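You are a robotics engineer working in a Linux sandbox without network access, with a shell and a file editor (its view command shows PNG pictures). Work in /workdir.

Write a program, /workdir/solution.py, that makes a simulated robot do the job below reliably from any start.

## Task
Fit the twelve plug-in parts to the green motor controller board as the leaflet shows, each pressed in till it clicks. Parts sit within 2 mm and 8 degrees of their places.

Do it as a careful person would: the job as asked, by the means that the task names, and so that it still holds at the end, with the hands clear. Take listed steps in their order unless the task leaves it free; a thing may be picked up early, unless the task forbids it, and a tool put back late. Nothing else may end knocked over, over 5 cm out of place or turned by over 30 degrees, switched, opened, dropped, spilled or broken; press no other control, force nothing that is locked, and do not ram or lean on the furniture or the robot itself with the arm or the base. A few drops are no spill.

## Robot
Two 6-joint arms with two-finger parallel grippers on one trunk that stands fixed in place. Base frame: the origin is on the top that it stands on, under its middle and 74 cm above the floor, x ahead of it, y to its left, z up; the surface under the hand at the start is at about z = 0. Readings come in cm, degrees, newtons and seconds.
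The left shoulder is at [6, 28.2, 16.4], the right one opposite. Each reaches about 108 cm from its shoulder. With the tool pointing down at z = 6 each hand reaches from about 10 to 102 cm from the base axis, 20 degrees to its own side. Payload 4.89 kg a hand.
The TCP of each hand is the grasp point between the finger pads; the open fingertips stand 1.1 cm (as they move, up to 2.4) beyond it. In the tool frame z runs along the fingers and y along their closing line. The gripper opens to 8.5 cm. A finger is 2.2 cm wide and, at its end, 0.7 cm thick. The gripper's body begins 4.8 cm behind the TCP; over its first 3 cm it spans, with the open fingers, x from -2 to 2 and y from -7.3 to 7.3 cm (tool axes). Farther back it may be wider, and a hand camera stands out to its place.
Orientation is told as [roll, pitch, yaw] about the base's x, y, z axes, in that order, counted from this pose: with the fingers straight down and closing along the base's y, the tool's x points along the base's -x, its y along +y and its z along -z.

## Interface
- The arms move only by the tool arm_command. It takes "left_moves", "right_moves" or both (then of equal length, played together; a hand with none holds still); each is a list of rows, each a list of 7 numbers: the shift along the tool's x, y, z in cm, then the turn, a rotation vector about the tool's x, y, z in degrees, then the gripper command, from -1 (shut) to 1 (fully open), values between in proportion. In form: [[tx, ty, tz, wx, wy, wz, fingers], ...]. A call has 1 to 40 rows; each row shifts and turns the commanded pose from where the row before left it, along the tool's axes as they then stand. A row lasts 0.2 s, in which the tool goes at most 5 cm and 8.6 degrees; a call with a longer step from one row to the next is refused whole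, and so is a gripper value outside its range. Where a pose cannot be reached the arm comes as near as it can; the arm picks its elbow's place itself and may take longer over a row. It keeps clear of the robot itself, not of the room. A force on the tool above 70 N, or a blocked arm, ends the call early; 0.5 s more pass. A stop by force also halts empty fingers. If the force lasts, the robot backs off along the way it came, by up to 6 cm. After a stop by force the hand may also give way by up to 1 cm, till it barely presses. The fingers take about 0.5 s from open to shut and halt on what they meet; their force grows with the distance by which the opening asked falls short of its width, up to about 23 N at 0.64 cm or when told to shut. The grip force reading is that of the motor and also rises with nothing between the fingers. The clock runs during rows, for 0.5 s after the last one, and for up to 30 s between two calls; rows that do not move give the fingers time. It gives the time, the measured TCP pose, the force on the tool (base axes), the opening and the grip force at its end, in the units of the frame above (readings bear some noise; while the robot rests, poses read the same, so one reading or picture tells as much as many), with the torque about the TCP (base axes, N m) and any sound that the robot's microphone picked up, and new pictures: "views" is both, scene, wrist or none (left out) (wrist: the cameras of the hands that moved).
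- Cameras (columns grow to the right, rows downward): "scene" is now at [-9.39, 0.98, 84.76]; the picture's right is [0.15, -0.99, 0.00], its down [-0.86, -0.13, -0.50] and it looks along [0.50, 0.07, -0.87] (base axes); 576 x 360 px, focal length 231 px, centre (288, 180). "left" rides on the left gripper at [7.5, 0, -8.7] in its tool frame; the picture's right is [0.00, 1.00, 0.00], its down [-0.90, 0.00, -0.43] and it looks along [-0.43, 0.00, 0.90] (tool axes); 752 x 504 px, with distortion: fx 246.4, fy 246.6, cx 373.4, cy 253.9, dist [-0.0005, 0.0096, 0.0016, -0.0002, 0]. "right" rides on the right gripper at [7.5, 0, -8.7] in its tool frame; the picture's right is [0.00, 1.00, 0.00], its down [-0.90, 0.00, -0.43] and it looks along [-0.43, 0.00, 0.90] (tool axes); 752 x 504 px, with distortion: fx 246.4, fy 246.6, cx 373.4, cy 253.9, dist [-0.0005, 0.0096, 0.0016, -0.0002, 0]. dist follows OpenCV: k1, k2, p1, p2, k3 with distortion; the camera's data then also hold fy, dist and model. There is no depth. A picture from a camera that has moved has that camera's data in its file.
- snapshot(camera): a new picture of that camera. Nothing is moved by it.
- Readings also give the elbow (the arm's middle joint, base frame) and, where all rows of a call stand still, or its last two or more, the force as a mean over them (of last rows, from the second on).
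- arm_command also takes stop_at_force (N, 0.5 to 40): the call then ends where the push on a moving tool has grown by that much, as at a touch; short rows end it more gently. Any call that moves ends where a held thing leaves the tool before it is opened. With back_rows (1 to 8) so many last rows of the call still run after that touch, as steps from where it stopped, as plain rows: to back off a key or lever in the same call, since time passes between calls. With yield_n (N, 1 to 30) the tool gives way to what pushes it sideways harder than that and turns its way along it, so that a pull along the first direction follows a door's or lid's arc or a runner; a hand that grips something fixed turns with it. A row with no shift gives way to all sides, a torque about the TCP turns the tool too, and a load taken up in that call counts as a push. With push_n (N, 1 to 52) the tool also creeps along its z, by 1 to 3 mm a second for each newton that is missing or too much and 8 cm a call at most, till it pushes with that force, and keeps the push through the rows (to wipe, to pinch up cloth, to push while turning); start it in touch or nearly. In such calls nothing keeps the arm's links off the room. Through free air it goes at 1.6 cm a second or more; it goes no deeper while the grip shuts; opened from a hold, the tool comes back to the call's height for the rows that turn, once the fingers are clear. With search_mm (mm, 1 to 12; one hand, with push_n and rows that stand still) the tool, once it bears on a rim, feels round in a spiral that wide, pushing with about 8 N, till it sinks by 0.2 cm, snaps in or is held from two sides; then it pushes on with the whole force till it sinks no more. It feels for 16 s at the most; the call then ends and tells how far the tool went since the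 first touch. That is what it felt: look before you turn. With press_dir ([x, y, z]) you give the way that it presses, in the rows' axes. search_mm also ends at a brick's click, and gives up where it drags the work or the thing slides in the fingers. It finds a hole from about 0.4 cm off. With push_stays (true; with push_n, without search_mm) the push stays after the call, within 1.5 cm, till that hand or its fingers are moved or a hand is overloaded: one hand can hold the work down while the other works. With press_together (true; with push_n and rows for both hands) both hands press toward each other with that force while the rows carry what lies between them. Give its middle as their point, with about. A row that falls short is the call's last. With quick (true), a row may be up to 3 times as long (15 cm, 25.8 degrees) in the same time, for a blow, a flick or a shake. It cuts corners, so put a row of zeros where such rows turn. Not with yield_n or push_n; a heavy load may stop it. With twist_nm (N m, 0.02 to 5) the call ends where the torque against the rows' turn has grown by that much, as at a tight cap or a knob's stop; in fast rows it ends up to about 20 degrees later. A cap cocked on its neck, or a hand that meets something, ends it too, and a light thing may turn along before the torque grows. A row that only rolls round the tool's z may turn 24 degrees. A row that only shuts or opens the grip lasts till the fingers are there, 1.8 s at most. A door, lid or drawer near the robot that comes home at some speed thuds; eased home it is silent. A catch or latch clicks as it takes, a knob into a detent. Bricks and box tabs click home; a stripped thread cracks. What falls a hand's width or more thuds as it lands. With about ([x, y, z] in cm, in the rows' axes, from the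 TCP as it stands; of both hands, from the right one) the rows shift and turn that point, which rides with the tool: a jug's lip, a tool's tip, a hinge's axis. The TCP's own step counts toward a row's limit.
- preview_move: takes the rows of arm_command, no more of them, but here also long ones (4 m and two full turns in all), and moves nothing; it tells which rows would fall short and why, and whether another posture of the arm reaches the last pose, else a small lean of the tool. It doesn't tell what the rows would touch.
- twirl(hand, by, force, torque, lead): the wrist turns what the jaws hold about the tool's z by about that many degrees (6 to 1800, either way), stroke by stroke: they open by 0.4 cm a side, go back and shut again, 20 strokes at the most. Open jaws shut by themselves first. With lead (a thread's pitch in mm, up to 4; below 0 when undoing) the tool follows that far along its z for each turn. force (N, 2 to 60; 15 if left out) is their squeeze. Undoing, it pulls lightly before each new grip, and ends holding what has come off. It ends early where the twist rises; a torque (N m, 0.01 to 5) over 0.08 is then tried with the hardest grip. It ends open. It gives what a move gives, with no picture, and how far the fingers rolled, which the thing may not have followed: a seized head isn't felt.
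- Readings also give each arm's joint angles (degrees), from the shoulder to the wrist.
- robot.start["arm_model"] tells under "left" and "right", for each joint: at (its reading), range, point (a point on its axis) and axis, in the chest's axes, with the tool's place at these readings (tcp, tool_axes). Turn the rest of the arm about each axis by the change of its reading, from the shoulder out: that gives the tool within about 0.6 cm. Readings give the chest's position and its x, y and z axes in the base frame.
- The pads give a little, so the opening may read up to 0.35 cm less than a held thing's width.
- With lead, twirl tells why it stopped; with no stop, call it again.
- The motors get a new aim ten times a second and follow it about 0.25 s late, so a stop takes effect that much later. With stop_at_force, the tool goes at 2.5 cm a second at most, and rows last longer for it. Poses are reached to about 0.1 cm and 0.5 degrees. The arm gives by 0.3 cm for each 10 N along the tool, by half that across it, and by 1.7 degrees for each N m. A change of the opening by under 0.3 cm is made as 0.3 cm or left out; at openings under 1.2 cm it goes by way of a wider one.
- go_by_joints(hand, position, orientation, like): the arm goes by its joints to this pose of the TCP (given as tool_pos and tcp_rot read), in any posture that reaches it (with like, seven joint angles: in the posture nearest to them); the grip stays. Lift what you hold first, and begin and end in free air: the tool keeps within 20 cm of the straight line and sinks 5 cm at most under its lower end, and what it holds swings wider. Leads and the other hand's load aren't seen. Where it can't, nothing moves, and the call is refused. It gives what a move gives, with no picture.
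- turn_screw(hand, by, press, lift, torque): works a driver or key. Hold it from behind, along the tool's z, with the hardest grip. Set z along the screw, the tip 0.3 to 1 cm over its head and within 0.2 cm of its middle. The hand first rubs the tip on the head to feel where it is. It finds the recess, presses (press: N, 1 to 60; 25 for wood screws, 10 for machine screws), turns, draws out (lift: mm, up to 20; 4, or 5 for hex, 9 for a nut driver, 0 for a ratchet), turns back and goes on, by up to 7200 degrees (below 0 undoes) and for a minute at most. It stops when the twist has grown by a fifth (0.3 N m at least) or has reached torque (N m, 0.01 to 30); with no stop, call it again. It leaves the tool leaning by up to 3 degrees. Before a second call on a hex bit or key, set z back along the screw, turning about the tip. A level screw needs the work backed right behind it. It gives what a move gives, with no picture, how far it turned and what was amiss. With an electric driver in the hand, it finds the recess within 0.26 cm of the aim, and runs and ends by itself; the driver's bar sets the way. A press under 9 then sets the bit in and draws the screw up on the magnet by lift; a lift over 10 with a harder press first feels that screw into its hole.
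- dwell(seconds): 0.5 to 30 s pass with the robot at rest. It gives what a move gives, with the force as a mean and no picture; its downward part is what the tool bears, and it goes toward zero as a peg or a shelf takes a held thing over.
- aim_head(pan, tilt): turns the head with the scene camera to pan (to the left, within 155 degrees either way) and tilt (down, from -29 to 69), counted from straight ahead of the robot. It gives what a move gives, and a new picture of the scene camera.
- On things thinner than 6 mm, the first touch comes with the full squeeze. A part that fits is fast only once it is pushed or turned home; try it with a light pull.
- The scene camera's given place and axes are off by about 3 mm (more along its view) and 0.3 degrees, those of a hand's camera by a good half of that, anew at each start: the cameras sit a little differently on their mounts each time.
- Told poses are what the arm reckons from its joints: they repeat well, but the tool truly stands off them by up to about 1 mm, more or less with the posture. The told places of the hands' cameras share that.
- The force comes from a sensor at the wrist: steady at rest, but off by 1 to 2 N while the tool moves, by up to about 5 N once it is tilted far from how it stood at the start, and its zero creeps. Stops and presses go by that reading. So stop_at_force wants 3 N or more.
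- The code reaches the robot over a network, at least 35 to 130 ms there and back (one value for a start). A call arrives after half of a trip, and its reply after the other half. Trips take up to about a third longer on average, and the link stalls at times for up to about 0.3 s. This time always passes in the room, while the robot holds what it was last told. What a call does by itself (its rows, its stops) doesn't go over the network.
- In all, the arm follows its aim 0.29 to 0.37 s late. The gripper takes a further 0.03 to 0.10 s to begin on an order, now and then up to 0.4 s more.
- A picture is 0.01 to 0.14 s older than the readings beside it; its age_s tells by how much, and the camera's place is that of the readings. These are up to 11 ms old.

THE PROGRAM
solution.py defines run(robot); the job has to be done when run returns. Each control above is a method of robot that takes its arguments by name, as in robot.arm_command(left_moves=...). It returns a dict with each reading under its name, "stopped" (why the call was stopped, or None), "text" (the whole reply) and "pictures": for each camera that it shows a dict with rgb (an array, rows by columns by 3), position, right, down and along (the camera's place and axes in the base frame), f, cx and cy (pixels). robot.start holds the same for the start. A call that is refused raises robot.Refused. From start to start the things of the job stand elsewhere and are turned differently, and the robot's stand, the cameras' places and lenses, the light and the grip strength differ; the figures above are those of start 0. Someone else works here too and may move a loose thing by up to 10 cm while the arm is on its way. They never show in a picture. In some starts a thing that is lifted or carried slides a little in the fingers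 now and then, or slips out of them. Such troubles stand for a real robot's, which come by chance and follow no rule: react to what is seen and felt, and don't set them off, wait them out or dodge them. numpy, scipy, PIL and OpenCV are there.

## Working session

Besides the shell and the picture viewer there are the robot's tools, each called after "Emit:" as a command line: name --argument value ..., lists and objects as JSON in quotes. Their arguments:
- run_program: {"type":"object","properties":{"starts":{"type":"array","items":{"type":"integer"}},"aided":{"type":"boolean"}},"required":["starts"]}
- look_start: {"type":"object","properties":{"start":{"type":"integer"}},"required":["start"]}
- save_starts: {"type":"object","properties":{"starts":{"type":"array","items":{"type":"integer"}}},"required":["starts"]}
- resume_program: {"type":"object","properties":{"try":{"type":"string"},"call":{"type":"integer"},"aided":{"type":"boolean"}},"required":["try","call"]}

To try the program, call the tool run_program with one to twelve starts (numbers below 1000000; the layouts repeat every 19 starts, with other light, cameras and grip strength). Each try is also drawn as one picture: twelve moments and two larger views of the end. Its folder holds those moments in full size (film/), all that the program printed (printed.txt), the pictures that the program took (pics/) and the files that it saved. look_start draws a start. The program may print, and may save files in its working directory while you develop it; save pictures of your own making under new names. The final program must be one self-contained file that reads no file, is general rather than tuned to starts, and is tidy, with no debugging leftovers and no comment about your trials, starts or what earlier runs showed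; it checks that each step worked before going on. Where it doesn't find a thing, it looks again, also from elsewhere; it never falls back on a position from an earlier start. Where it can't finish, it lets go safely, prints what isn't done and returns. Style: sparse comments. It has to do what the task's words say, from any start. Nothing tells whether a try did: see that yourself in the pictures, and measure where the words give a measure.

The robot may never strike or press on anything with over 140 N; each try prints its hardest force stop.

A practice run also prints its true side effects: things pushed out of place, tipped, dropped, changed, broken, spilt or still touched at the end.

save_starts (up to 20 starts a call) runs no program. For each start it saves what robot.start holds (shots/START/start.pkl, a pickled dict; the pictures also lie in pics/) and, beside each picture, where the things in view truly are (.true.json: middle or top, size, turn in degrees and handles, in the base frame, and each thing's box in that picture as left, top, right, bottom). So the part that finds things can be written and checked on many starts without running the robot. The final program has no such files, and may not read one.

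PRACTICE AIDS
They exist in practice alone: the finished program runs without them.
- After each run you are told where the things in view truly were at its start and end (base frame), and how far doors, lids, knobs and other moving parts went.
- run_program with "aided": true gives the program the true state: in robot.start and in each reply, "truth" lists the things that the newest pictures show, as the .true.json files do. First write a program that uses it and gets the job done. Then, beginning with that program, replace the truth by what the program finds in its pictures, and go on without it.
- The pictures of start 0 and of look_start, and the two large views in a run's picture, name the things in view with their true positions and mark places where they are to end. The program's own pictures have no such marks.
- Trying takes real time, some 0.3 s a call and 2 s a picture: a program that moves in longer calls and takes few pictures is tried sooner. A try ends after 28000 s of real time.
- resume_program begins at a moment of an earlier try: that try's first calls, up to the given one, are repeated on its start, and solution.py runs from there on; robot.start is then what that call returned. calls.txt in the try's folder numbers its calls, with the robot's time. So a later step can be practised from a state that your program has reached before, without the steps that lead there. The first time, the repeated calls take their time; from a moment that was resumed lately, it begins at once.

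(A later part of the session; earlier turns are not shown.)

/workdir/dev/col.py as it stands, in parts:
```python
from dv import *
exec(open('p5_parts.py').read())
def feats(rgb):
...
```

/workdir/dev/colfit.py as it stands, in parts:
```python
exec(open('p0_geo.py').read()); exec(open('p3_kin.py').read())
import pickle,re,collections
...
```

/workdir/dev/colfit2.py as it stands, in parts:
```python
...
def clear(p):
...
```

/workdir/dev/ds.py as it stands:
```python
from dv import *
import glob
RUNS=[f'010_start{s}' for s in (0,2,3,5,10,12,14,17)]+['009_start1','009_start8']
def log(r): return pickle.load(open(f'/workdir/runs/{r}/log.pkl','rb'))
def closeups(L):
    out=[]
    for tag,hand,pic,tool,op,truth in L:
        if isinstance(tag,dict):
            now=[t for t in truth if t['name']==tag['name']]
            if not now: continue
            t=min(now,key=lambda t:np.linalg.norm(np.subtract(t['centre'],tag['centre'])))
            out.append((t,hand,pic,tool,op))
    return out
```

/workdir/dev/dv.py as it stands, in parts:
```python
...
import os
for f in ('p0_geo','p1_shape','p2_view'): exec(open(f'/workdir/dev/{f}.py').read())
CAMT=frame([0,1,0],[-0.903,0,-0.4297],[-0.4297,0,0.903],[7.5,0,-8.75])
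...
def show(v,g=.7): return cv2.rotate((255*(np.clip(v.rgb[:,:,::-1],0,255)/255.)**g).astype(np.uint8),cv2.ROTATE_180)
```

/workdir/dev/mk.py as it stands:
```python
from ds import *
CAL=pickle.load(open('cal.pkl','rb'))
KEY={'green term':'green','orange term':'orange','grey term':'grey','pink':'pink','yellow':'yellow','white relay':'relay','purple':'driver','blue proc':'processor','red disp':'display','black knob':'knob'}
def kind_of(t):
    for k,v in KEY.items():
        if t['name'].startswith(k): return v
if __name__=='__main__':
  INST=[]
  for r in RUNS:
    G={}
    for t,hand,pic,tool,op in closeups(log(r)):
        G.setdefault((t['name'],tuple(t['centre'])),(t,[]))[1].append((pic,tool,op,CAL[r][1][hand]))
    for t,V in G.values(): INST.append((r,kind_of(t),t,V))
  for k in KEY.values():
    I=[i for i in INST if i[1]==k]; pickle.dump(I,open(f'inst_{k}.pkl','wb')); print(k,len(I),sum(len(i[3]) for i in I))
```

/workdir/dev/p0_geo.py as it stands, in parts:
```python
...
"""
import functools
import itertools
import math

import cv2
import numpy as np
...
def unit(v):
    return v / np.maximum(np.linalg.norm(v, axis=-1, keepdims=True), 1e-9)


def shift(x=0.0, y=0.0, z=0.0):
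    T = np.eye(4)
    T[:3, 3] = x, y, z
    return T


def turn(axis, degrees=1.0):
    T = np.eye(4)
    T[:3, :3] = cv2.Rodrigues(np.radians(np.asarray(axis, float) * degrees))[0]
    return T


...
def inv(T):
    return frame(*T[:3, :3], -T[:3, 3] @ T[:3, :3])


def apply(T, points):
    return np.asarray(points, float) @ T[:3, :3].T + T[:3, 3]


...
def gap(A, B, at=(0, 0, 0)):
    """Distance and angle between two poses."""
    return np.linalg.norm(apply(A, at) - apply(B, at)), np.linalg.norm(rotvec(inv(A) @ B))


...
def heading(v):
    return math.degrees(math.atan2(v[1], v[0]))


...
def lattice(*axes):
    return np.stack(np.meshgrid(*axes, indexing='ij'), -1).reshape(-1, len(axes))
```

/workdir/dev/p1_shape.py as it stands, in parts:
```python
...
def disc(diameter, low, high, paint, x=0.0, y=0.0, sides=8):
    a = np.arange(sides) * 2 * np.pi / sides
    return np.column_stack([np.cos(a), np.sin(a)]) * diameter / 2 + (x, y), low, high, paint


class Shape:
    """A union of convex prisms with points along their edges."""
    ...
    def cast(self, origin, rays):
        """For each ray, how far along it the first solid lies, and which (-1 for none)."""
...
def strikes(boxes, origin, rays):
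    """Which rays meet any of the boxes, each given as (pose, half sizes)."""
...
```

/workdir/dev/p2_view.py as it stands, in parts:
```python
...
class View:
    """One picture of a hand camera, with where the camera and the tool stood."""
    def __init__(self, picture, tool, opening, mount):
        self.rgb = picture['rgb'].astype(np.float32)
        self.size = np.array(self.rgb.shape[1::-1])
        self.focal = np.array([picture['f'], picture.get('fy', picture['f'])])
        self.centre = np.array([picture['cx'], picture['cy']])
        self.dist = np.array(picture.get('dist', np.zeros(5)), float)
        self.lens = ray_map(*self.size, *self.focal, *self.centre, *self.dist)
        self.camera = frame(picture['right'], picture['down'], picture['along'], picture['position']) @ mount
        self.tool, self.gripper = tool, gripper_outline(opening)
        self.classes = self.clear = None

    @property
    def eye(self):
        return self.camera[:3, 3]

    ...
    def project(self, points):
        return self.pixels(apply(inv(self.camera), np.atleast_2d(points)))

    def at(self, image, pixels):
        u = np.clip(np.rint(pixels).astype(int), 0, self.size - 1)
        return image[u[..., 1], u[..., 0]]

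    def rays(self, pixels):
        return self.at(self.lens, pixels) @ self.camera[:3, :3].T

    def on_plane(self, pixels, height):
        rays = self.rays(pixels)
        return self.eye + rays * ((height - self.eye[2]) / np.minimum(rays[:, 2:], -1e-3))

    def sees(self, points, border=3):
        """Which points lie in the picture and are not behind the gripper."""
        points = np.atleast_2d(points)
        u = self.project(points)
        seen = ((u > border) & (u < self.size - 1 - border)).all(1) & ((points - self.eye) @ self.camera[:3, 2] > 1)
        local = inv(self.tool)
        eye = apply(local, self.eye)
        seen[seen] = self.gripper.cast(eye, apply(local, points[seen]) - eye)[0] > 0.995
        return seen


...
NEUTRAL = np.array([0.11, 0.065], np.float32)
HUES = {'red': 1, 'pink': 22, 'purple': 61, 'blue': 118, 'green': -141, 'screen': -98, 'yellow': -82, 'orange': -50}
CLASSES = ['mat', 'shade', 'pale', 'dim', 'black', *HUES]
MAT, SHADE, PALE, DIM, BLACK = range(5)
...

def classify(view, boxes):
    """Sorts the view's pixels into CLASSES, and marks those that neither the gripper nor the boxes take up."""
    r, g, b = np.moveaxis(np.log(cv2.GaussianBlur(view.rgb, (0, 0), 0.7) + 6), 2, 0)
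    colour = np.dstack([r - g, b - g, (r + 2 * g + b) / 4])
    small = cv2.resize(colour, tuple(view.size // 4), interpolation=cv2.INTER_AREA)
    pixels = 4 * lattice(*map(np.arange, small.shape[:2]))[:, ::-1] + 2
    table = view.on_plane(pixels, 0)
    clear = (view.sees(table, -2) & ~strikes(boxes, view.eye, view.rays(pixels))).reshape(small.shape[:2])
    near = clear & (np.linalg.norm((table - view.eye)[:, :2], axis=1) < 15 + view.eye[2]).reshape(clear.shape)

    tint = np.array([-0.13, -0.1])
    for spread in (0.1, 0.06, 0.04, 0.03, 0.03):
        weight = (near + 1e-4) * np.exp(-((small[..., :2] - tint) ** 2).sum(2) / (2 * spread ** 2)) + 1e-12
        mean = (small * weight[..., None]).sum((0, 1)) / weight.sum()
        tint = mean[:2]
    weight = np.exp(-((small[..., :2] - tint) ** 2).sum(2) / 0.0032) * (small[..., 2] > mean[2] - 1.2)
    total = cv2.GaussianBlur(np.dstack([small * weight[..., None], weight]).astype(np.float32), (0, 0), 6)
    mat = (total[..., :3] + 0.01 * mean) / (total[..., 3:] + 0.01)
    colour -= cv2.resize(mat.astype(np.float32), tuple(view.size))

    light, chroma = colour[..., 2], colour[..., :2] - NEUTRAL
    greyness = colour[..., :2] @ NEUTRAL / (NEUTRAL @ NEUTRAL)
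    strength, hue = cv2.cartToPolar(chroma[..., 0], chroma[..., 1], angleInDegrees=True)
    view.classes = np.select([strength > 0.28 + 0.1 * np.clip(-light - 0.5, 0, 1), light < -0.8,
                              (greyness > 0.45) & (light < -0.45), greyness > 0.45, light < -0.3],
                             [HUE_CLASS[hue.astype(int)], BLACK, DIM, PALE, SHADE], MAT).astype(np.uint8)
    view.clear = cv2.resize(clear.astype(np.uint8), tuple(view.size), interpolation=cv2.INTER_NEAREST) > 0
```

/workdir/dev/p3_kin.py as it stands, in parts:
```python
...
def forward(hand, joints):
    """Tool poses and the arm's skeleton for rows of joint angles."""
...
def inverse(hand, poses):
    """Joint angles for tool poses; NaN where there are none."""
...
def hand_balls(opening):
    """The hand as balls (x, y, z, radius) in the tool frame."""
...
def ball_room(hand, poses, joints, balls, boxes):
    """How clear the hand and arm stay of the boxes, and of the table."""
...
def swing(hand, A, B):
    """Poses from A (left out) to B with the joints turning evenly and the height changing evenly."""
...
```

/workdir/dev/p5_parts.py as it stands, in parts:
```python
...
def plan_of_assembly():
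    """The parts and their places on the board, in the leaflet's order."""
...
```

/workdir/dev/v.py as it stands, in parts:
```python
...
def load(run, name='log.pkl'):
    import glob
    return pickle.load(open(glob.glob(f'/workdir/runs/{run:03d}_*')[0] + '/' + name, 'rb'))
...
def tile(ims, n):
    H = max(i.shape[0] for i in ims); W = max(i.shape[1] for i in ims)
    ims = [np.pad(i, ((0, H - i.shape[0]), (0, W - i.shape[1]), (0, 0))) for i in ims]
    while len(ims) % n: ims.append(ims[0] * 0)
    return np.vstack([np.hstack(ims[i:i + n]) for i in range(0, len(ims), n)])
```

```bash
cd /workdir/dev; python - <<'E'
s=open('p2_view.py').read()
s=s.replace('''def classify(view, boxes):
    """Sorts the view's pixels into CLASSES, and marks those that neither the gripper nor the boxes take up."""''','''def classify(view, hidden):
    """Sorts the view's pixels into CLASSES, and marks as clear those with neither the gripper nor hidden rays."""''')
s=s.replace("~strikes(boxes, view.eye, view.rays(pixels))","~hidden(view.rays(pixels))")
s=s.replace("self.classes = self.clear = None","self.classes = self.clear = None\n        self.blockers = []")
s=s.replace('''        """Which points lie in the picture and are not behind the gripper."""''','''        """Which points lie in the picture, and neither behind the gripper nor in line with a blocker."""''')
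s=s.replace('''        local = inv(self.tool)
        eye''','''        seen &= ~strikes(self.blockers, self.eye, points - self.eye)
        local = inv(self.tool)
        eye''')
open('p2_view.py','w').write(s)
s=open('p0_geo.py').read()
s=s.replace("import functools\n","import copy\nimport functools\n").replace("import math\n","import math\nfrom collections import namedtuple\n")
open('p0_geo.py','w').write(s)
E
cat > p5_scene.py <<'E'

# ---------------------------------------------------------------- what is known of the table

CELL, LOOSE_HEIGHT, CRUISE = 0.25, 3.5, 4.2
ROWS, COLUMNS = np.arange(-15, 90, CELL), np.arange(-80, 80, CELL)
CELLS = lattice(ROWS, COLUMNS, [0.0])
ROBOT_FEET = Shape([disc(16.4, 0, 22, 'robot', 6, y, 12) for y in (-42, 42)] + [disc(12.6, 0, 9, 'robot', sides=12)], 9)
STAND_LEAN, STAND_DEPTH, STAND_HEIGHT = 36, 19, 27
Sighting = namedtuple('Sighting', 'point areas distance')


def cell_of(points):
    i = np.rint((np.nan_to_num(points[..., :2]) - CELLS[0, :2]) / CELL).astype(int)
    return np.clip(i[..., 0], 0, len(ROWS) - 1) * len(COLUMNS) + np.clip(i[..., 1], 0, len(COLUMNS) - 1)


def standing_box(pose, x, y, width, depth, height):
    return pose @ shift(x, y, height / 2), np.array([width, depth, height]) / 2


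def misfit(kind, sighting):
    weights = np.ones(len(kind.areas))
    weights[:2] = 0.5 if kind.areas[2:].any() else 1.0
    return np.linalg.norm(weights * (np.sqrt(sighting.areas) - np.sqrt(kind.areas)))


def blobs(view):
    """The small things that the view shows on the mat."""
    things = cv2.morphologyEx(((view.classes >= PALE) & view.clear).astype(np.uint8), cv2.MORPH_OPEN, np.ones((2, 2)))
    count, labels, stats, centres = cv2.connectedComponentsWithStats(things)
    fringe = cv2.dilate((view.classes > BLACK).astype(np.uint8), np.ones((3, 3))) & (view.classes <= BLACK)
    found = []
    for i in np.flatnonzero(stats[1:, 4] >= 12) + 1:
        x, y, width, height = stats[i, :4]
        window = np.s_[y:y + height, x:x + width]
        point, ray = view.on_plane(centres[i:i + 1], 1.0)[0], view.rays(centres[i])
        distance = np.linalg.norm(point - view.eye)
        scale = distance / np.linalg.norm(ray) / view.focal[0]
        pixels = view.classes[window][(labels[window] == i) & (fringe[window] == 0)]
        areas = np.bincount(pixels, minlength=len(CLASSES)) * scale ** 2 / np.linalg.norm(ray)
        if 0.8 < areas.sum() < 50 and max(width, height) * scale < 16 and distance < min(70, 2.4 * view.eye[2]):
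            found.append(Sighting(point, np.r_[areas[PALE] + 0.5 * areas[DIM], areas[BLACK] + 0.5 * areas[DIM],
                                               areas[BLACK + 1:]], distance))
    return found


def board_outline(view):
    """(how far from the board's size, pose) of the green patch that is most like the board."""
    best = 99.0, None
    green = (view.classes == CLASSES.index('green')).astype(np.uint8)
    for contour in cv2.findContours(green, cv2.RETR_EXTERNAL, cv2.CHAIN_APPROX_NONE)[0]:
        (x, y), (width, depth), angle = cv2.minAreaRect(view.on_plane(contour[:, 0], PCB)[:, :2].astype(np.float32))
        error = np.abs(np.sort([width, depth]) - BOARD.size[1::-1]).sum()
        if error < best[0]:
            best = error, shift(x, y) @ turn(Z, angle + 90 * (width < depth))
    return best


class Scene:
    """The board, the leaflets' stands, where the mat is bare, and what was seen lying on it."""

    def __init__(self):
        self.free, self.lately, self.ever = np.zeros((3, len(CELLS)), bool)
        self.board = None
        self.fitted, self.sightings = [], []
        self.stands = [standing_box(np.eye(4), 80, 0, 80, 200, STAND_HEIGHT)]
        self.stands_seen = False

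    def fixtures(self):
        if self.board is None:
            return []
        sizes = ((0, 0, 26.2, 16.9, 0.5), (0, 0, 25.2, 15.1, RIM), (9.4, -4.9, 3.2, 4.4, 4), (3.4, -4.8, 0.7, 0.7, 4.4))
        return [standing_box(self.board, *size) for size in sizes] + [
            kind.shape.box(self.board @ shift(*place)) for kind, place in self.fitted]

    def note(self, view, held=()):
        """Takes in a new view. held: the box of what is in the hand."""
        boxes = [(pose, half + 0.25) for pose, half in self.fixtures()] + self.stands * self.stands_seen + list(held)
        classify(view, lambda rays: strikes(boxes, view.eye, rays) | (ROBOT_FEET.cast(view.eye, rays)[1] >= 0))
        _, labels, stats, _ = cv2.connectedComponentsWithStats((view.classes <= SHADE).astype(np.uint8))
        bare = np.r_[False, stats[1:, 4] > 600][labels]

        spread = np.hypot(*(CELLS - view.eye)[:, :2].T) / view.eye[2]
        near = np.flatnonzero(spread < 1.9)
        u = view.project(CELLS[near])
        seen = ((u > 2) & (u < view.size - 3)).all(1) & view.at(view.clear, u)
        mat = view.at(bare, u)
        self.lately[near[seen & mat]] = self.ever[near[seen & mat]] = True
        judged = near[seen & (mat | (spread[near] < 1.2))]
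        self.free[judged] = self.lately[judged]

        def outdated(old):
            return (view.sees(old.point, 20)[0] and view.at(view.clear, view.project(old.point))[0]
                    and np.linalg.norm(old.point - view.eye) < min(max(24, old.distance), 1.5 * view.eye[2]))

        self.sightings = [old for old in self.sightings if not outdated(old)] + blobs(view)

    def start_afresh(self):
        """From here on, older views no longer vouch for bare mat."""
        self.lately[:] = False

    def forget(self, point):
        self.sightings = [s for s in self.sightings if np.linalg.norm((s.point - point)[:2]) > 2.5]

    def find_stands(self):
        """Behind the board the mat ends at the foot of leaning leaflets, which stand against the wall."""
        x, y = self.board[:2, 3]
        unseen = ~self.ever.reshape(len(ROWS), -1)
        solid = cv2.morphologyEx(unseen.astype(np.uint8), cv2.MORPH_OPEN, np.ones((24, 36))) * (ROWS > x + 10)[:, None]
        foot = np.median(ROWS[solid.argmax(0)][np.abs(COLUMNS - y) < 12]) - 0.6
        blocked = np.r_[0, solid[(ROWS > foot + 3) & (ROWS < foot + 7)].mean(0) > 0.7, 0]
        self.stands = [standing_box(np.eye(4), foot + STAND_DEPTH + 10, 0, 20, 400, 200)]
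        length = STAND_HEIGHT / math.cos(math.radians(STAND_LEAN))
        for first, last in np.flatnonzero(np.diff(blocked)).reshape(-1, 2):
            low, high = COLUMNS[first] - 50 * (first == 0), COLUMNS[last - 1] + 50 * (last == len(COLUMNS))
            face = shift(foot, (low + high) / 2) @ turn(Y, STAND_LEAN)
            self.stands.append(standing_box(face, 9, 0, 18, high - low + 1, length))
        self.stands_seen = True

    def distances(self, part=None):
        """For each cell, how far it is from the nearest one with something unknown on it, the given part left out."""
        free = self.free.copy()
        for pose, half in self.fixtures()[:1]:
            free |= (np.abs(apply(inv(pose), CELLS)[:, :2]) < half[:2] + 0.7).all(1)
        if part is not None:
            near = np.flatnonzero(np.linalg.norm(CELLS - part.centre, axis=1) < 8)
            box = [part.kind.shape.box(part.pose, 0.3)]
            behind = [strikes(box, view.eye, CELLS[near] - view.eye) for view in part.views]
            unseen = [~view.at(view.clear, view.project(CELLS[near])) for view in part.views]
            free[near] |= np.all(np.logical_or(behind, unseen), 0) & np.any(behind, 0)
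        free = cv2.morphologyEx(free.reshape(len(ROWS), -1).astype(np.uint8), cv2.MORPH_CLOSE, np.ones((2, 2)))
        return cv2.distanceTransform(free, cv2.DIST_L2, 5).ravel() * CELL - CELL / 2
E
cat > all.py <<'E'
from v import *
for f in ('p0_geo','p1_shape','p2_view','p3_kin','p4_rig','p5_parts','p5_scene'): exec(open(f'/workdir/dev/{f}.py').read())
src=open('/workdir/dev/dv.py').read(); exec(src[src.index('CAMT='):])
src=open('/workdir/dev/ds.py').read(); exec(src[src.index('import glob'):])
def show_map(sc):
    im=np.dstack([sc.ever*90+sc.free*120]*3).reshape(len(ROWS),-1,3).astype(np.uint8)
    px=lambda p:(int((p[1]-COLUMNS[0])/CELL),int((p[0]-ROWS[0])/CELL))
    for s in sc.sightings: cv2.circle(im,px(s.point),2,(0,0,255),-1)
    for P,h in sc.stands+sc.fixtures():
        c=apply(P,np.array([[-1,-1,-1],[-1,1,-1],[1,1,1],[1,-1,1]])*h); cv2.polylines(im,[np.array([px(p) for p in c])],True,(255,120,0))
    return im[::-1,::-1]
E
cat > t.py <<'E'
from all import *
import time
from mk import kind_of
CAL=pickle.load(open('cal.pkl','rb')); ims=[]; K={k.name:k for k,x,y in plan_of_assembly()}
for r in RUNS:
    L=log(r); sc=Scene(); t0=time.time()
    V=[View(l[2],l[3],l[4],np.eye(4)) for l in L if l[0]=='survey']
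    for v in V: sc.note(v)
    e,sc.board=min((board_outline(v) for v in V),key=lambda b:b[0])
    if sc.board[1,0]>0: sc.board=sc.board@turn(Z,180)
    sc.find_stands(); sc.sightings=[]
    for v in V: sc.note(v)
    TR={}
    for l in L[:14]:
        for t in l[5]: TR[t['name'],tuple(t['centre'])]=t
    lf=[t for t in TR.values() if t['name']=='leaflet'][0]['centre']
    print(r,round(e,2),gap(sc.board,CAL[r][0])[0].round(2),'foot err',(sc.stands[0][0][0,3]-29-lf[0]+9.6).round(1),[((P[1,3]-h[1]-lf[1]).round(1),(P[1,3]+h[1]-lf[1]).round(1)) for P,h in sc.stands[1:]],round(time.time()-t0,1))
    row=[]
    for n,k in K.items():
        tr=[t for t in TR.values() if kind_of(t) and kind_of(t) in n]
        good=[misfit(k,s) for s in sc.sightings if any(np.linalg.norm(s.point[:2]-t['centre'][:2])<2 for t in tr)]
        bad=[misfit(k,s) for s in sc.sightings if not any(np.linalg.norm(s.point[:2]-t['centre'][:2])<2 for t in tr)]
        row.append(f'{n[:4]} {min(good,default=9):.1f}/{min(bad):.1f}')
    print('    ',' '.join(row)); ims.append(show_map(sc))
cv2.imwrite('../pics/a.png',tile(ims[1:7],2))
E
python t.py | sed 's/np.float64//g'
```

```text
010_start0 0.06 0.29 foot err 0.3 [((-133.7), (-46.7)), ((-20.7), (21.8)), ((56.0), (127.0))] 1.4
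     grey 0.4/0.5 oran 0.1/2.5 gree 0.0/1.7 yell 0.3/2.1 pink 0.5/2.1 proc 0.4/2.8 moto 0.4/2.6 rela 0.1/0.5 disp 1.0/4.3 knob 0.7/0.6
010_start2 0.02 0.27 foot err 0.1 [((-135.1), (-74.8)), ((-20.8), (21.6)), ((61.6), (125.6))] 1.1
     grey 0.6/0.4 oran 0.1/2.5 gree 0.0/2.0 yell 0.2/2.1 pink 0.3/2.1 proc 0.4/2.8 moto 0.3/2.6 rela 0.2/1.4 disp 1.0/3.8 knob 0.8/0.3
010_start3 0.02 0.34 foot err 0.4 [((-140.5), (-50.5)), ((-21.0), (23.8)), ((57.0), (120.2))] 1.3
     grey 0.2/0.3 oran 0.0/2.5 gree 0.0/2.0 yell 0.3/2.1 pink 0.4/2.1 proc 0.4/2.8 moto 0.3/2.6 rela 0.3/1.2 disp 1.5/3.5 knob 0.4/0.3
010_start5 0.09 0.21 foot err 0.2 [((-22.6), (1.4)), ((9.4), (21.4)), ((62.9), (87.4))] 1.3
     grey 0.6/0.1 oran 0.1/1.1 gree 0.0/2.0 yell 0.3/1.9 pink 0.3/2.1 proc 0.5/2.8 moto 0.3/2.5 rela 0.3/0.9 disp 1.5/4.3 knob 0.3/0.9
010_start10 0.06 0.25 foot err 0.0 [((-133.1), (-72.6)), ((-21.1), (21.9)), ((50.6), (127.6))] 1.2
     grey 0.3/0.0 oran 0.1/2.5 gree 0.0/2.0 yell 0.2/2.1 pink 0.4/2.1 proc 0.6/2.8 moto 0.4/2.6 rela 0.4/0.8 disp 1.2/4.1 knob 0.7/0.9
010_start12 0.27 0.28 foot err 0.2 [((-123.1), (-45.8)), ((-21.1), (21.6)), ((45.2), (137.6))] 1.2
     grey 0.2/0.0 oran 0.1/0.9 gree 0.0/1.3 yell 0.3/2.1 pink 0.3/2.1 proc 0.5/2.8 moto 0.3/2.6 rela 0.5/1.2 disp 1.3/4.3 knob 0.4/0.9
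010_start14 0.07 0.08 foot err -0.0 [((-21.0), (21.7)), ((65.7), (134.4))] 1.0
     grey 0.1/0.3 oran 0.3/0.7 gree 0.0/2.0 yell 0.4/2.2 pink 0.4/2.2 proc 0.6/2.8 moto 0.3/2.6 rela 0.2/1.3 disp 1.7/3.9 knob 0.3/1.0
010_start17 0.2 0.17 foot err 0.1 [((-138.1), (-73.1)), ((-21.1), (22.6)), ((63.2), (122.6))] 1.2
     grey 0.4/0.0 oran 0.2/1.5 gree 0.0/2.0 yell 0.1/2.1 pink 0.4/2.1 proc 0.5/2.8 moto 0.3/2.6 rela 0.4/0.7 disp 0.8/3.3 knob 0.3/1.0
009_start1 0.03 0.27 foot err 0.2 [((0.4), (21.7)), ((67.4), (146.4))] 1.2
     grey 0.2/0.1 oran 0.2/0.2 gree 0.0/1.3 yell 0.3/2.1 pink 0.4/2.1 proc 0.4/1.2 moto 0.3/2.6 rela 0.3/1.4 disp 0.7/1.5 knob 0.4/0.9
009_start8 0.24 0.24 foot err 0.3 [((-127.9), (-64.4)), ((-20.9), (21.6)), ((64.6), (132.8))] 1.0
     grey 0.2/1.0 oran 0.2/2.5 gree 0.0/2.0 yell 0.4/2.1 pink 0.5/2.1 proc 0.4/2.8 moto 0.4/2.5 rela 0.2/0.8 disp 1.0/4.3 knob 0.4/0.9
```

View /workdir/pics/a.png

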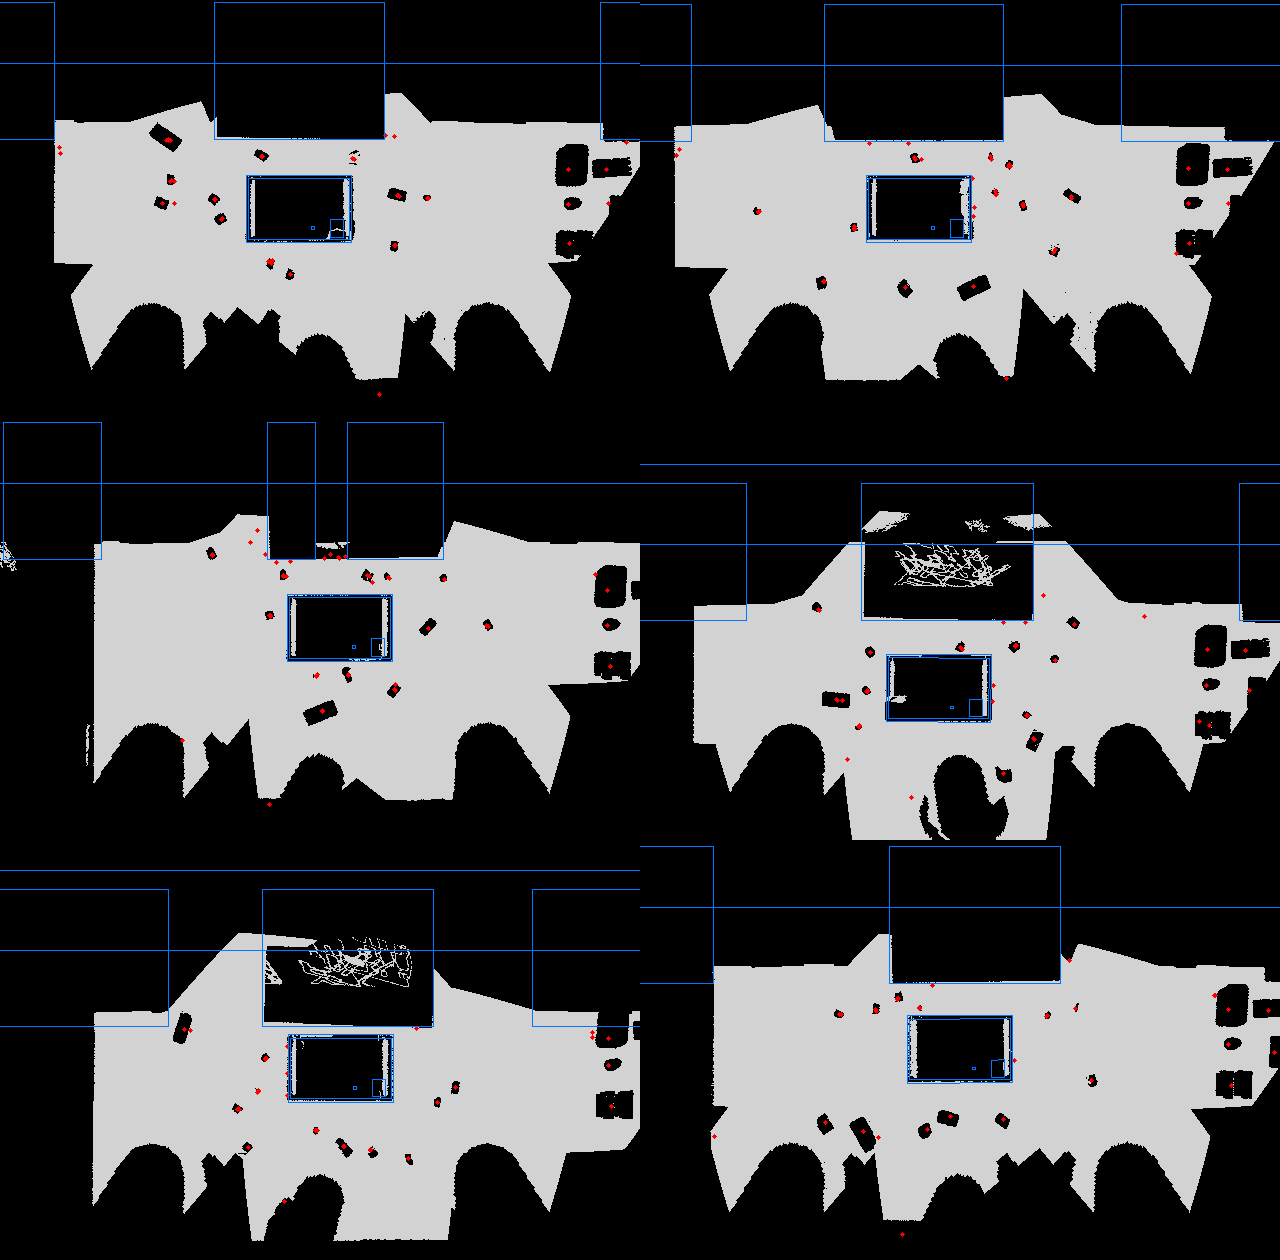

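```bash
cd /workdir/dev; python - <<'E'
s=open('p2_view.py').read()
a=s.index("    tint = np.array([-0.13, -0.1])"); b=s.index("    total = cv2.GaussianBlur")
s=s[:a]+'''    def likeness(tint, spread):
        offset = (small[..., :2] - tint) @ GREY_AND_WARM
        return np.exp(-0.5 * ((offset[..., 0] / spread) ** 2 + (offset[..., 1] / (spread + 0.025)) ** 2))

    mean = np.array([-0.13, -0.1, 0.0])
    for spread in (0.08, 0.05, 0.03, 0.02, 0.02, 0.02):
        weight = (near + 1e-4) * likeness(mean[:2], spread) + 1e-12
        mean = (small * weight[..., None]).sum((0, 1)) / weight.sum()
    weight = likeness(mean[:2], 0.02) * (small[..., 2] > mean[2] - 1.2) * (clear + 0.05)
'''+s[b:]
s=s.replace("(total[..., :3] + 0.01 * mean) / (total[..., 3:] + 0.01)","(total[..., :3] + 0.02 * mean) / (total[..., 3:] + 0.02)")
s=s.replace("    colour -= cv2.resize(mat","    mat[..., :2] -= ((mat - mean)[..., :2] @ GREY_AND_WARM[:, :1]) * GREY_AND_WARM[:, 0] * 0.6\n    colour -= cv2.resize(mat")
s=s.replace("HUES = {","GREY_AND_WARM = np.column_stack([unit(NEUTRAL), unit(NEUTRAL)[::-1] * (1, -1)])\nHUES = {")
open('p2_view.py','w').write(s)
s=open('p5_scene.py').read()
s=s.replace("namedtuple('Sighting', 'point areas distance')","namedtuple('Sighting', 'point areas distance whole')")
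s=s.replace("return np.linalg.norm(weights * (np.sqrt(sighting.areas) - np.sqrt(kind.areas)))","return np.linalg.norm(weights * (np.sqrt(sighting.areas) - np.sqrt(kind.areas))) + 0.7 * (not sighting.whole)")
s=s.replace("    found = []\n    for i in np.flatnonzero(stats","    cut = set(labels[cv2.erode(view.clear.astype(np.uint8), np.ones((5, 5)), borderValue=0) == 0])\n    found = []\n    for i in np.flatnonzero(stats")
s=s.replace("areas[BLACK + 1:]], distance))","areas[BLACK + 1:]], distance, i not in cut))")
s=s.replace("_, labels, stats, _ = cv2.connectedComponentsWithStats((view.classes <= SHADE).astype(np.uint8))\n","bare = cv2.morphologyEx((view.classes <= SHADE).astype(np.uint8), cv2.MORPH_OPEN, np.ones((5, 5)))\n        _, labels, stats, _ = cv2.connectedComponentsWithStats(bare)\n")
s=s.replace("(ROWS > x + 10)","(ROWS > x + 9)")
open('p5_scene.py','w').write(s)
E
sed -i 's/tile(ims\[1:7\],2)/tile([ims[i] for i in (3,4,5,8)]+X_,2)/; s/^for r in RUNS:/X_=[]\nfor r in RUNS:/; s/^    e,sc.board=/    if r in("010_start5","009_start1"): X_.append(show_classes(V[5])[:,56:-56])\n    e,sc.board=/' t.py; python t.py | sed 's/np.float64//g'
```

```text
010_start0 0.06 0.29 foot err 0.3 [((-133.7), (-46.7)), ((-20.7), (21.8)), ((56.0), (127.0))] 1.5
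     grey 0.4/0.9 oran 0.1/2.6 gree 0.0/2.4 yell 0.3/2.2 pink 0.5/2.2 proc 0.4/2.9 moto 0.4/2.6 rela 0.1/1.2 disp 1.0/4.3 knob 0.7/1.1
010_start2 0.03 0.25 foot err 0.1 [((-135.1), (-74.8)), ((-20.8), (21.6)), ((61.6), (125.6))] 1.2
     grey 0.6/0.6 oran 0.1/2.6 gree 0.0/2.0 yell 0.2/2.3 pink 0.3/2.3 proc 0.4/2.9 moto 0.3/2.6 rela 0.2/1.4 disp 1.0/4.3 knob 0.8/1.0
010_start3 0.02 0.34 foot err 0.4 [((-140.5), (-50.5)), ((-21.0), (23.8)), ((57.0), (120.2))] 1.3
     grey 0.2/0.8 oran 0.0/2.6 gree 0.0/2.0 yell 0.3/2.3 pink 0.4/2.3 proc 0.4/2.8 moto 0.3/2.6 rela 0.3/1.2 disp 1.5/4.2 knob 0.4/0.8
010_start5 0.09 0.21 foot err -0.1 [((-22.6), (21.4)), ((64.6), (138.6))] 1.4
     grey 0.5/1.3 oran 0.2/1.8 gree 0.1/2.0 yell 0.3/2.3 pink 0.3/2.3 proc 0.5/2.9 moto 0.3/2.6 rela 0.2/1.3 disp 1.5/4.3 knob 0.3/0.9
010_start10 0.06 0.25 foot err 0.0 [((-133.1), (-72.6)), ((-21.1), (21.9)), ((50.6), (127.6))] 1.4
     grey 0.3/0.9 oran 0.2/2.6 gree 0.0/2.0 yell 0.2/2.3 pink 0.4/2.3 proc 0.6/2.8 moto 0.4/2.6 rela 0.4/1.2 disp 1.3/4.3 knob 0.7/0.9
010_start12 0.27 0.28 foot err 0.2 [((-123.1), (-45.8)), ((-21.1), (21.6)), ((45.2), (137.6))] 1.4
     grey 0.2/0.5 oran 0.2/1.6 gree 0.0/2.1 yell 0.2/2.2 pink 0.3/2.2 proc 0.5/2.8 moto 1.0/2.6 rela 0.5/1.2 disp 1.3/4.3 knob 0.4/0.9
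010_start14 0.07 0.08 foot err -0.0 [((-21.0), (21.7)), ((65.4), (134.4))] 1.2
     grey 0.1/1.0 oran 0.3/1.4 gree 0.0/2.0 yell 0.4/2.3 pink 0.4/2.3 proc 0.6/2.8 moto 0.3/2.6 rela 0.2/1.3 disp 2.3/4.3 knob 0.3/1.0
010_start17 0.19 0.17 foot err 0.1 [((-138.1), (-73.1)), ((-21.1), (22.6)), ((63.2), (122.6))] 1.5
     grey 0.4/0.7 oran 0.2/2.2 gree 0.0/2.0 yell 0.1/2.3 pink 0.4/2.3 proc 0.5/2.9 moto 0.3/2.6 rela 0.3/1.2 disp 0.8/4.0 knob 0.3/1.0
009_start1 0.08 0.26 foot err 0.2 [((-19.8), (21.7)), ((67.4), (146.4))] 1.5
     grey 0.2/0.7 oran 0.3/1.0 gree 0.1/2.1 yell 0.3/2.3 pink 0.4/2.3 proc 0.4/2.0 moto 0.3/2.6 rela 0.2/1.6 disp 1.4/2.1 knob 0.4/1.0
009_start8 0.23 0.25 foot err 0.3 [((-127.9), (-64.4)), ((-20.9), (21.6)), ((64.6), (132.8))] 1.3
     grey 0.2/1.2 oran 0.9/2.6 gree 0.1/2.0 yell 0.4/2.3 pink 0.5/2.3 proc 0.4/2.8 moto 0.4/2.6 rela 0.1/1.2 disp 1.0/4.3 knob 0.4/0.8
```

View /workdir/pics/a.png

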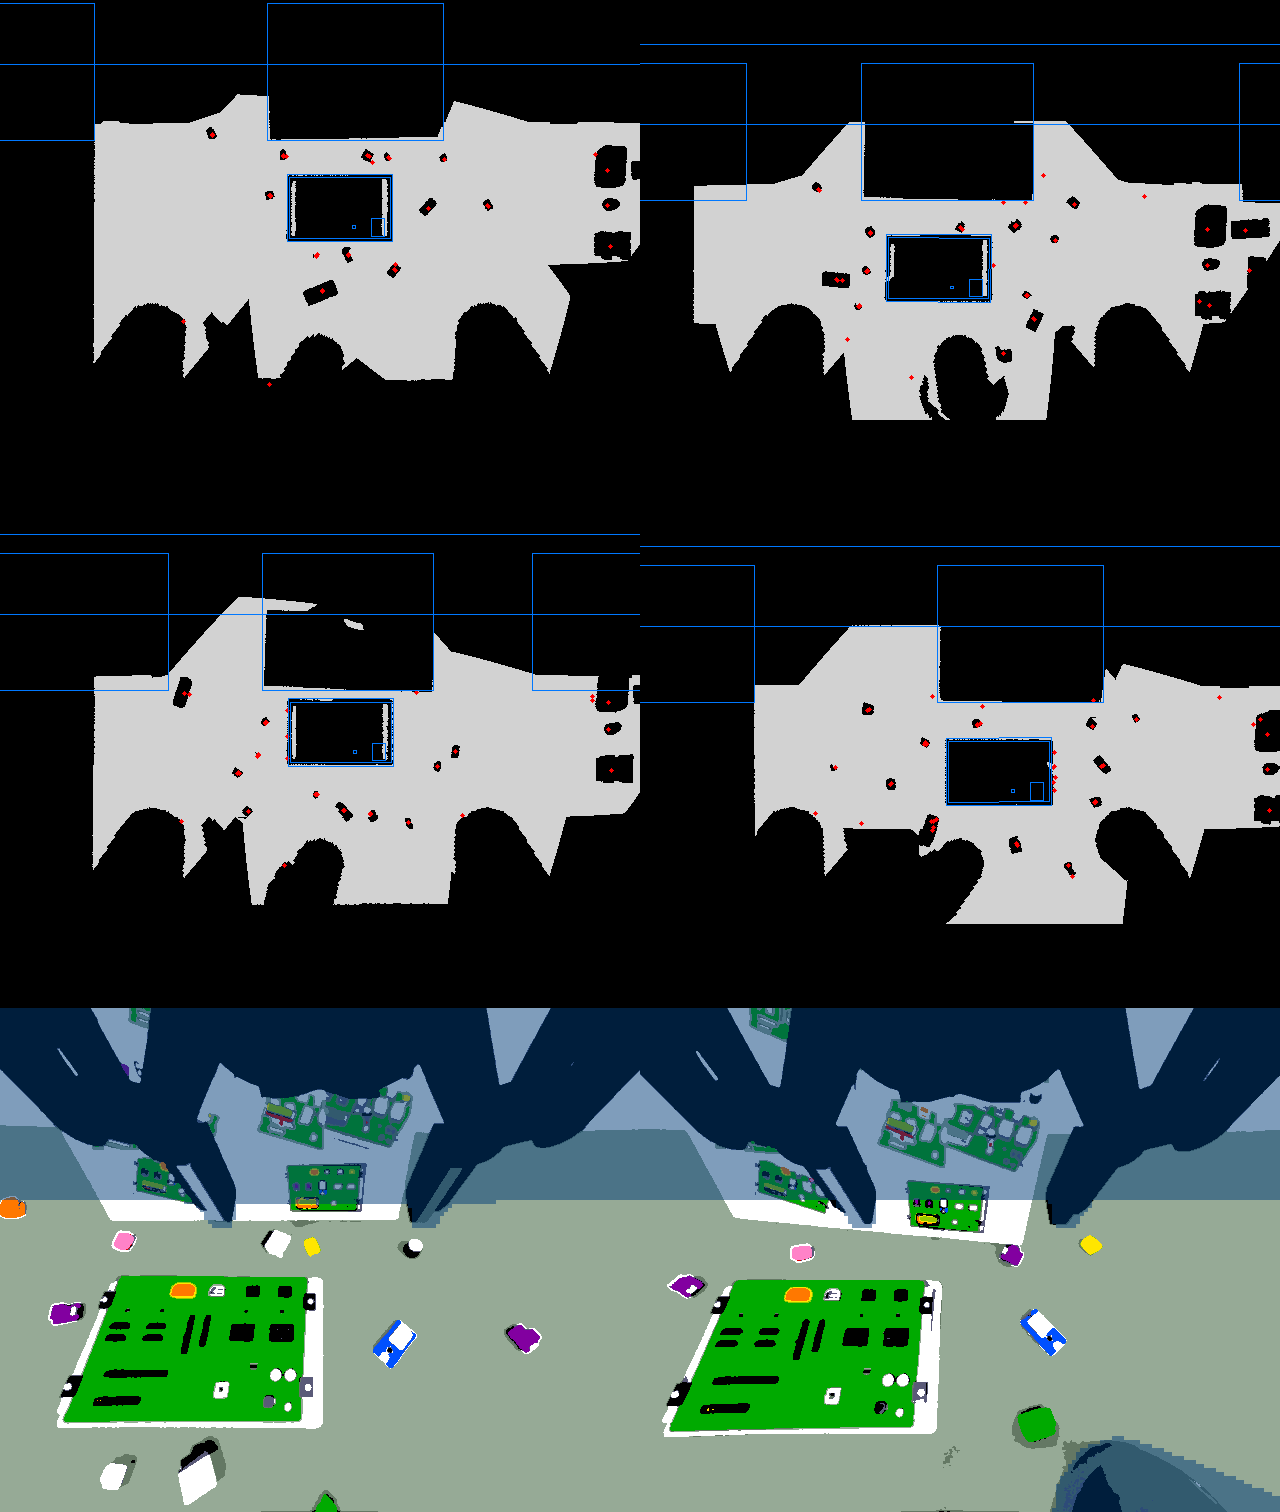

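```bash
cd /workdir/dev; cat > t2.py <<'E'
from all import *
for r in RUNS:
    L=log(r); prev=None
    for i,l in enumerate(L):
        t=[x for x in l[5] if x['name']=='leaflet']
        if t and (t[0]['centre'],t[0]['yaw'])!=prev:
            prev=(t[0]['centre'],t[0]['yaw']); print(r,i,l[1],prev,t[0]['size'],l[3][:3,3].round(0))
L=log('009_start1'); t=[x for x in L[0][5] if x['name']=='leaflet'][0]; print(t)
T=shift(*t['centre'][:2],0)@turn(Z,t['yaw']+90)
box=[(T @ shift(-9.7, 0, 0) @ turn(Y, 36) @ shift(5, 0, 16.4), np.array([5, 21, 16.4]))]
A=L[6][3]; B=forward('left',np.array([-60, -25.0, 98.0, 73.0, 90.0, 0.0]))[0][0]
P=swing('left',A,B); r=ball_room('left',np.array(P),inverse('left',P),hand_balls(8.5),box)
print(np.round(r[0],1)); print(np.round([[*p[:3,3],heading(-p[:3,0])] for p in P[::2]],0).tolist())
E
python t2.py
```

```text
010_start0 0 left ([64.5, 3.2, 13.3], -91.0) [42.0, 19.3, 26.5] [42. 39. 22.]
010_start2 0 left ([64.7, 4.6, 13.3], -91.0) [42.0, 19.3, 26.5] [42. 41. 22.]
010_start3 1 left ([63.9, 10.0, 13.3], -90.0) [42.0, 19.3, 26.5] [41. 20. 22.]
010_start5 0 left ([64.6, -8.4, 13.3], -89.0) [42.0, 19.3, 26.5] [42. 28. 22.]
010_start10 0 left ([49.5, 2.6, 13.3], -91.0) [42.0, 19.3, 26.5] [27. 39. 22.]
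010_start10 14 right ([49.6, 2.4, 13.3], -90.0) [42.0, 19.3, 26.5] [ 41. -29.   5.]
010_start12 0 left ([52.8, -7.4, 13.3], -92.0) [42.0, 19.3, 26.5] [30. 29. 22.]
010_start14 0 left ([63.8, -4.2, 13.3], -89.0) [42.0, 19.3, 26.5] [41. 32. 22.]
010_start17 0 left ([64.2, 7.6, 13.3], -89.0) [42.0, 19.3, 26.5] [42. 44. 22.]
009_start1 0 left ([49.8, -16.2, 13.3], -91.0) [42.0, 19.3, 26.5] [27. 20. 22.]
009_start1 8 right ([48.1, -14.7, 13.3], -96.0) [42.0, 19.3, 26.5] [ 27. -26.  22.]
009_start1 23 right ([48.5, -14.6, 13.3], -95.0) [42.0, 19.3, 26.5] [ 36. -34.   5.]
009_start8 0 left ([55.0, -2.6, 13.3], -90.0) [42.0, 19.3, 26.5] [32. 33. 22.]
009_start8 22 left ([50.2, -27.9, 13.3], -86.0) [42.0, 19.3, 26.5] [ 14. -21.   5.]
009_start8 25 left ([52.2, -27.4, 13.3], -91.0) [42.0, 19.3, 26.5] [42. -5.  5.]
009_start8 27 left ([52.3, -27.4, 13.3], -91.0) [42.0, 19.3, 26.5] [39. -6.  7.]
{'name': 'leaflet', 'centre': [49.8, -16.2, 13.3], 'size': [42.0, 19.3, 26.5], 'yaw': -91.0, 'tilt': 0, 'foot_top_z': [0.0, 26.5]}
[11.6  9.3  7.1  5.3  3.6  2.3  1.2  2.5  4.8  5.2  7.3 10.  12.9 16.
 19.2 22.6 26.  29.4 32.8 36.  39.1 42.  44.9 47.6 50.2 52.6 55.  57.1
 59.2]
[[27.0, -14.0, 10.0, -85.0], [34.0, -10.0, 12.0, -74.0], [41.0, -4.0, 15.0, -64.0], [46.0, 2.0, 17.0, -54.0], [50.0, 9.0, 19.0, -43.0], [52.0, 16.0, 22.0, -33.0], [54.0, 23.0, 24.0, -23.0], [54.0, 30.0, 26.0, -12.0], [53.0, 37.0, 28.0, -2.0], [51.0, 43.0, 31.0, 8.0], [48.0, 48.0, 33.0, 19.0], [45.0, 53.0, 35.0, 29.0], [41.0, 56.0, 38.0, 39.0], [37.0, 59.0, 40.0, 50.0], [32.0, 61.0, 42.0, 60.0]]
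```

```bash
cd /workdir/dev; cat > t2.py <<'E'
from all import *
CAL=pickle.load(open('cal.pkl','rb')); ims=[]
for r,i in (('010_start10',3),('010_start12',3),('010_start12',10),('010_start10',7)):
    l=log(r)[i]; v=View(l[2],l[3],l[4],CAL[r][1][l[1]]); t=[x for x in log(r)[0][5] if x['name']=='leaflet'][0]
    T=shift(*t['centre'][:2],0)@turn(Z,t['yaw']+90); im=cv2.rotate(show(v),cv2.ROTATE_180).copy()
    for y in (-21,21):
        for a,b,c in (((-9.65,y,0),(9.65,y,26.5),(0,0,255)),((-9.65,y,0),(9.65,y,0),(255,0,0)),((-9.65,y,0),(0,y,26.5),(0,200,255))):
            P=apply(T,np.linspace(a,b,28)); P=P[(P-v.eye)@v.camera[:3,2]>3]
            for u in v.project(P):
                if abs(u).max()<2000: cv2.circle(im,tuple(u.round().astype(int)),2,c,-1)
    ims.append(cv2.rotate(im,cv2.ROTATE_180))
cv2.imwrite('../pics/a.png',tile(ims,2))
L=log('009_start8')
for i in range(12,24): print(i,L[i][1],L[i][3][:3,3].round(0),round(heading(-L[i][3][:3,0])),[x['centre'] for x in L[i][5] if x['name']=='leaflet'])
E
python t2.py
```

```text
12 right [29. -3.  9.] -90 [[55.0, -2.6, 13.3]]
13 right [ 30. -41.   7.] -40 []
14 right [ 27. -41.   5.] -160 []
15 right [ 29. -39.   7.] 60 [[55.0, -2.6, 13.3]]
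16 right [ 22. -38.   8.] -100 []
17 right [ 22. -39.   8.] 160 []
18 left [ 23. -37.   5.] 60 []
19 left [ 31. -25.   8.] 40 [[55.0, -2.6, 13.3]]
20 left [ 31. -27.   5.] -60 [[55.0, -2.6, 13.3]]
21 left [ 29. -26.   8.] -160 [[55.0, -2.6, 13.3]]
22 left [ 14. -21.   5.] -160 [[50.2, -27.9, 13.3]]
23 left [ 16. -22.   7.] -60 [[50.2, -27.9, 13.3]]
```

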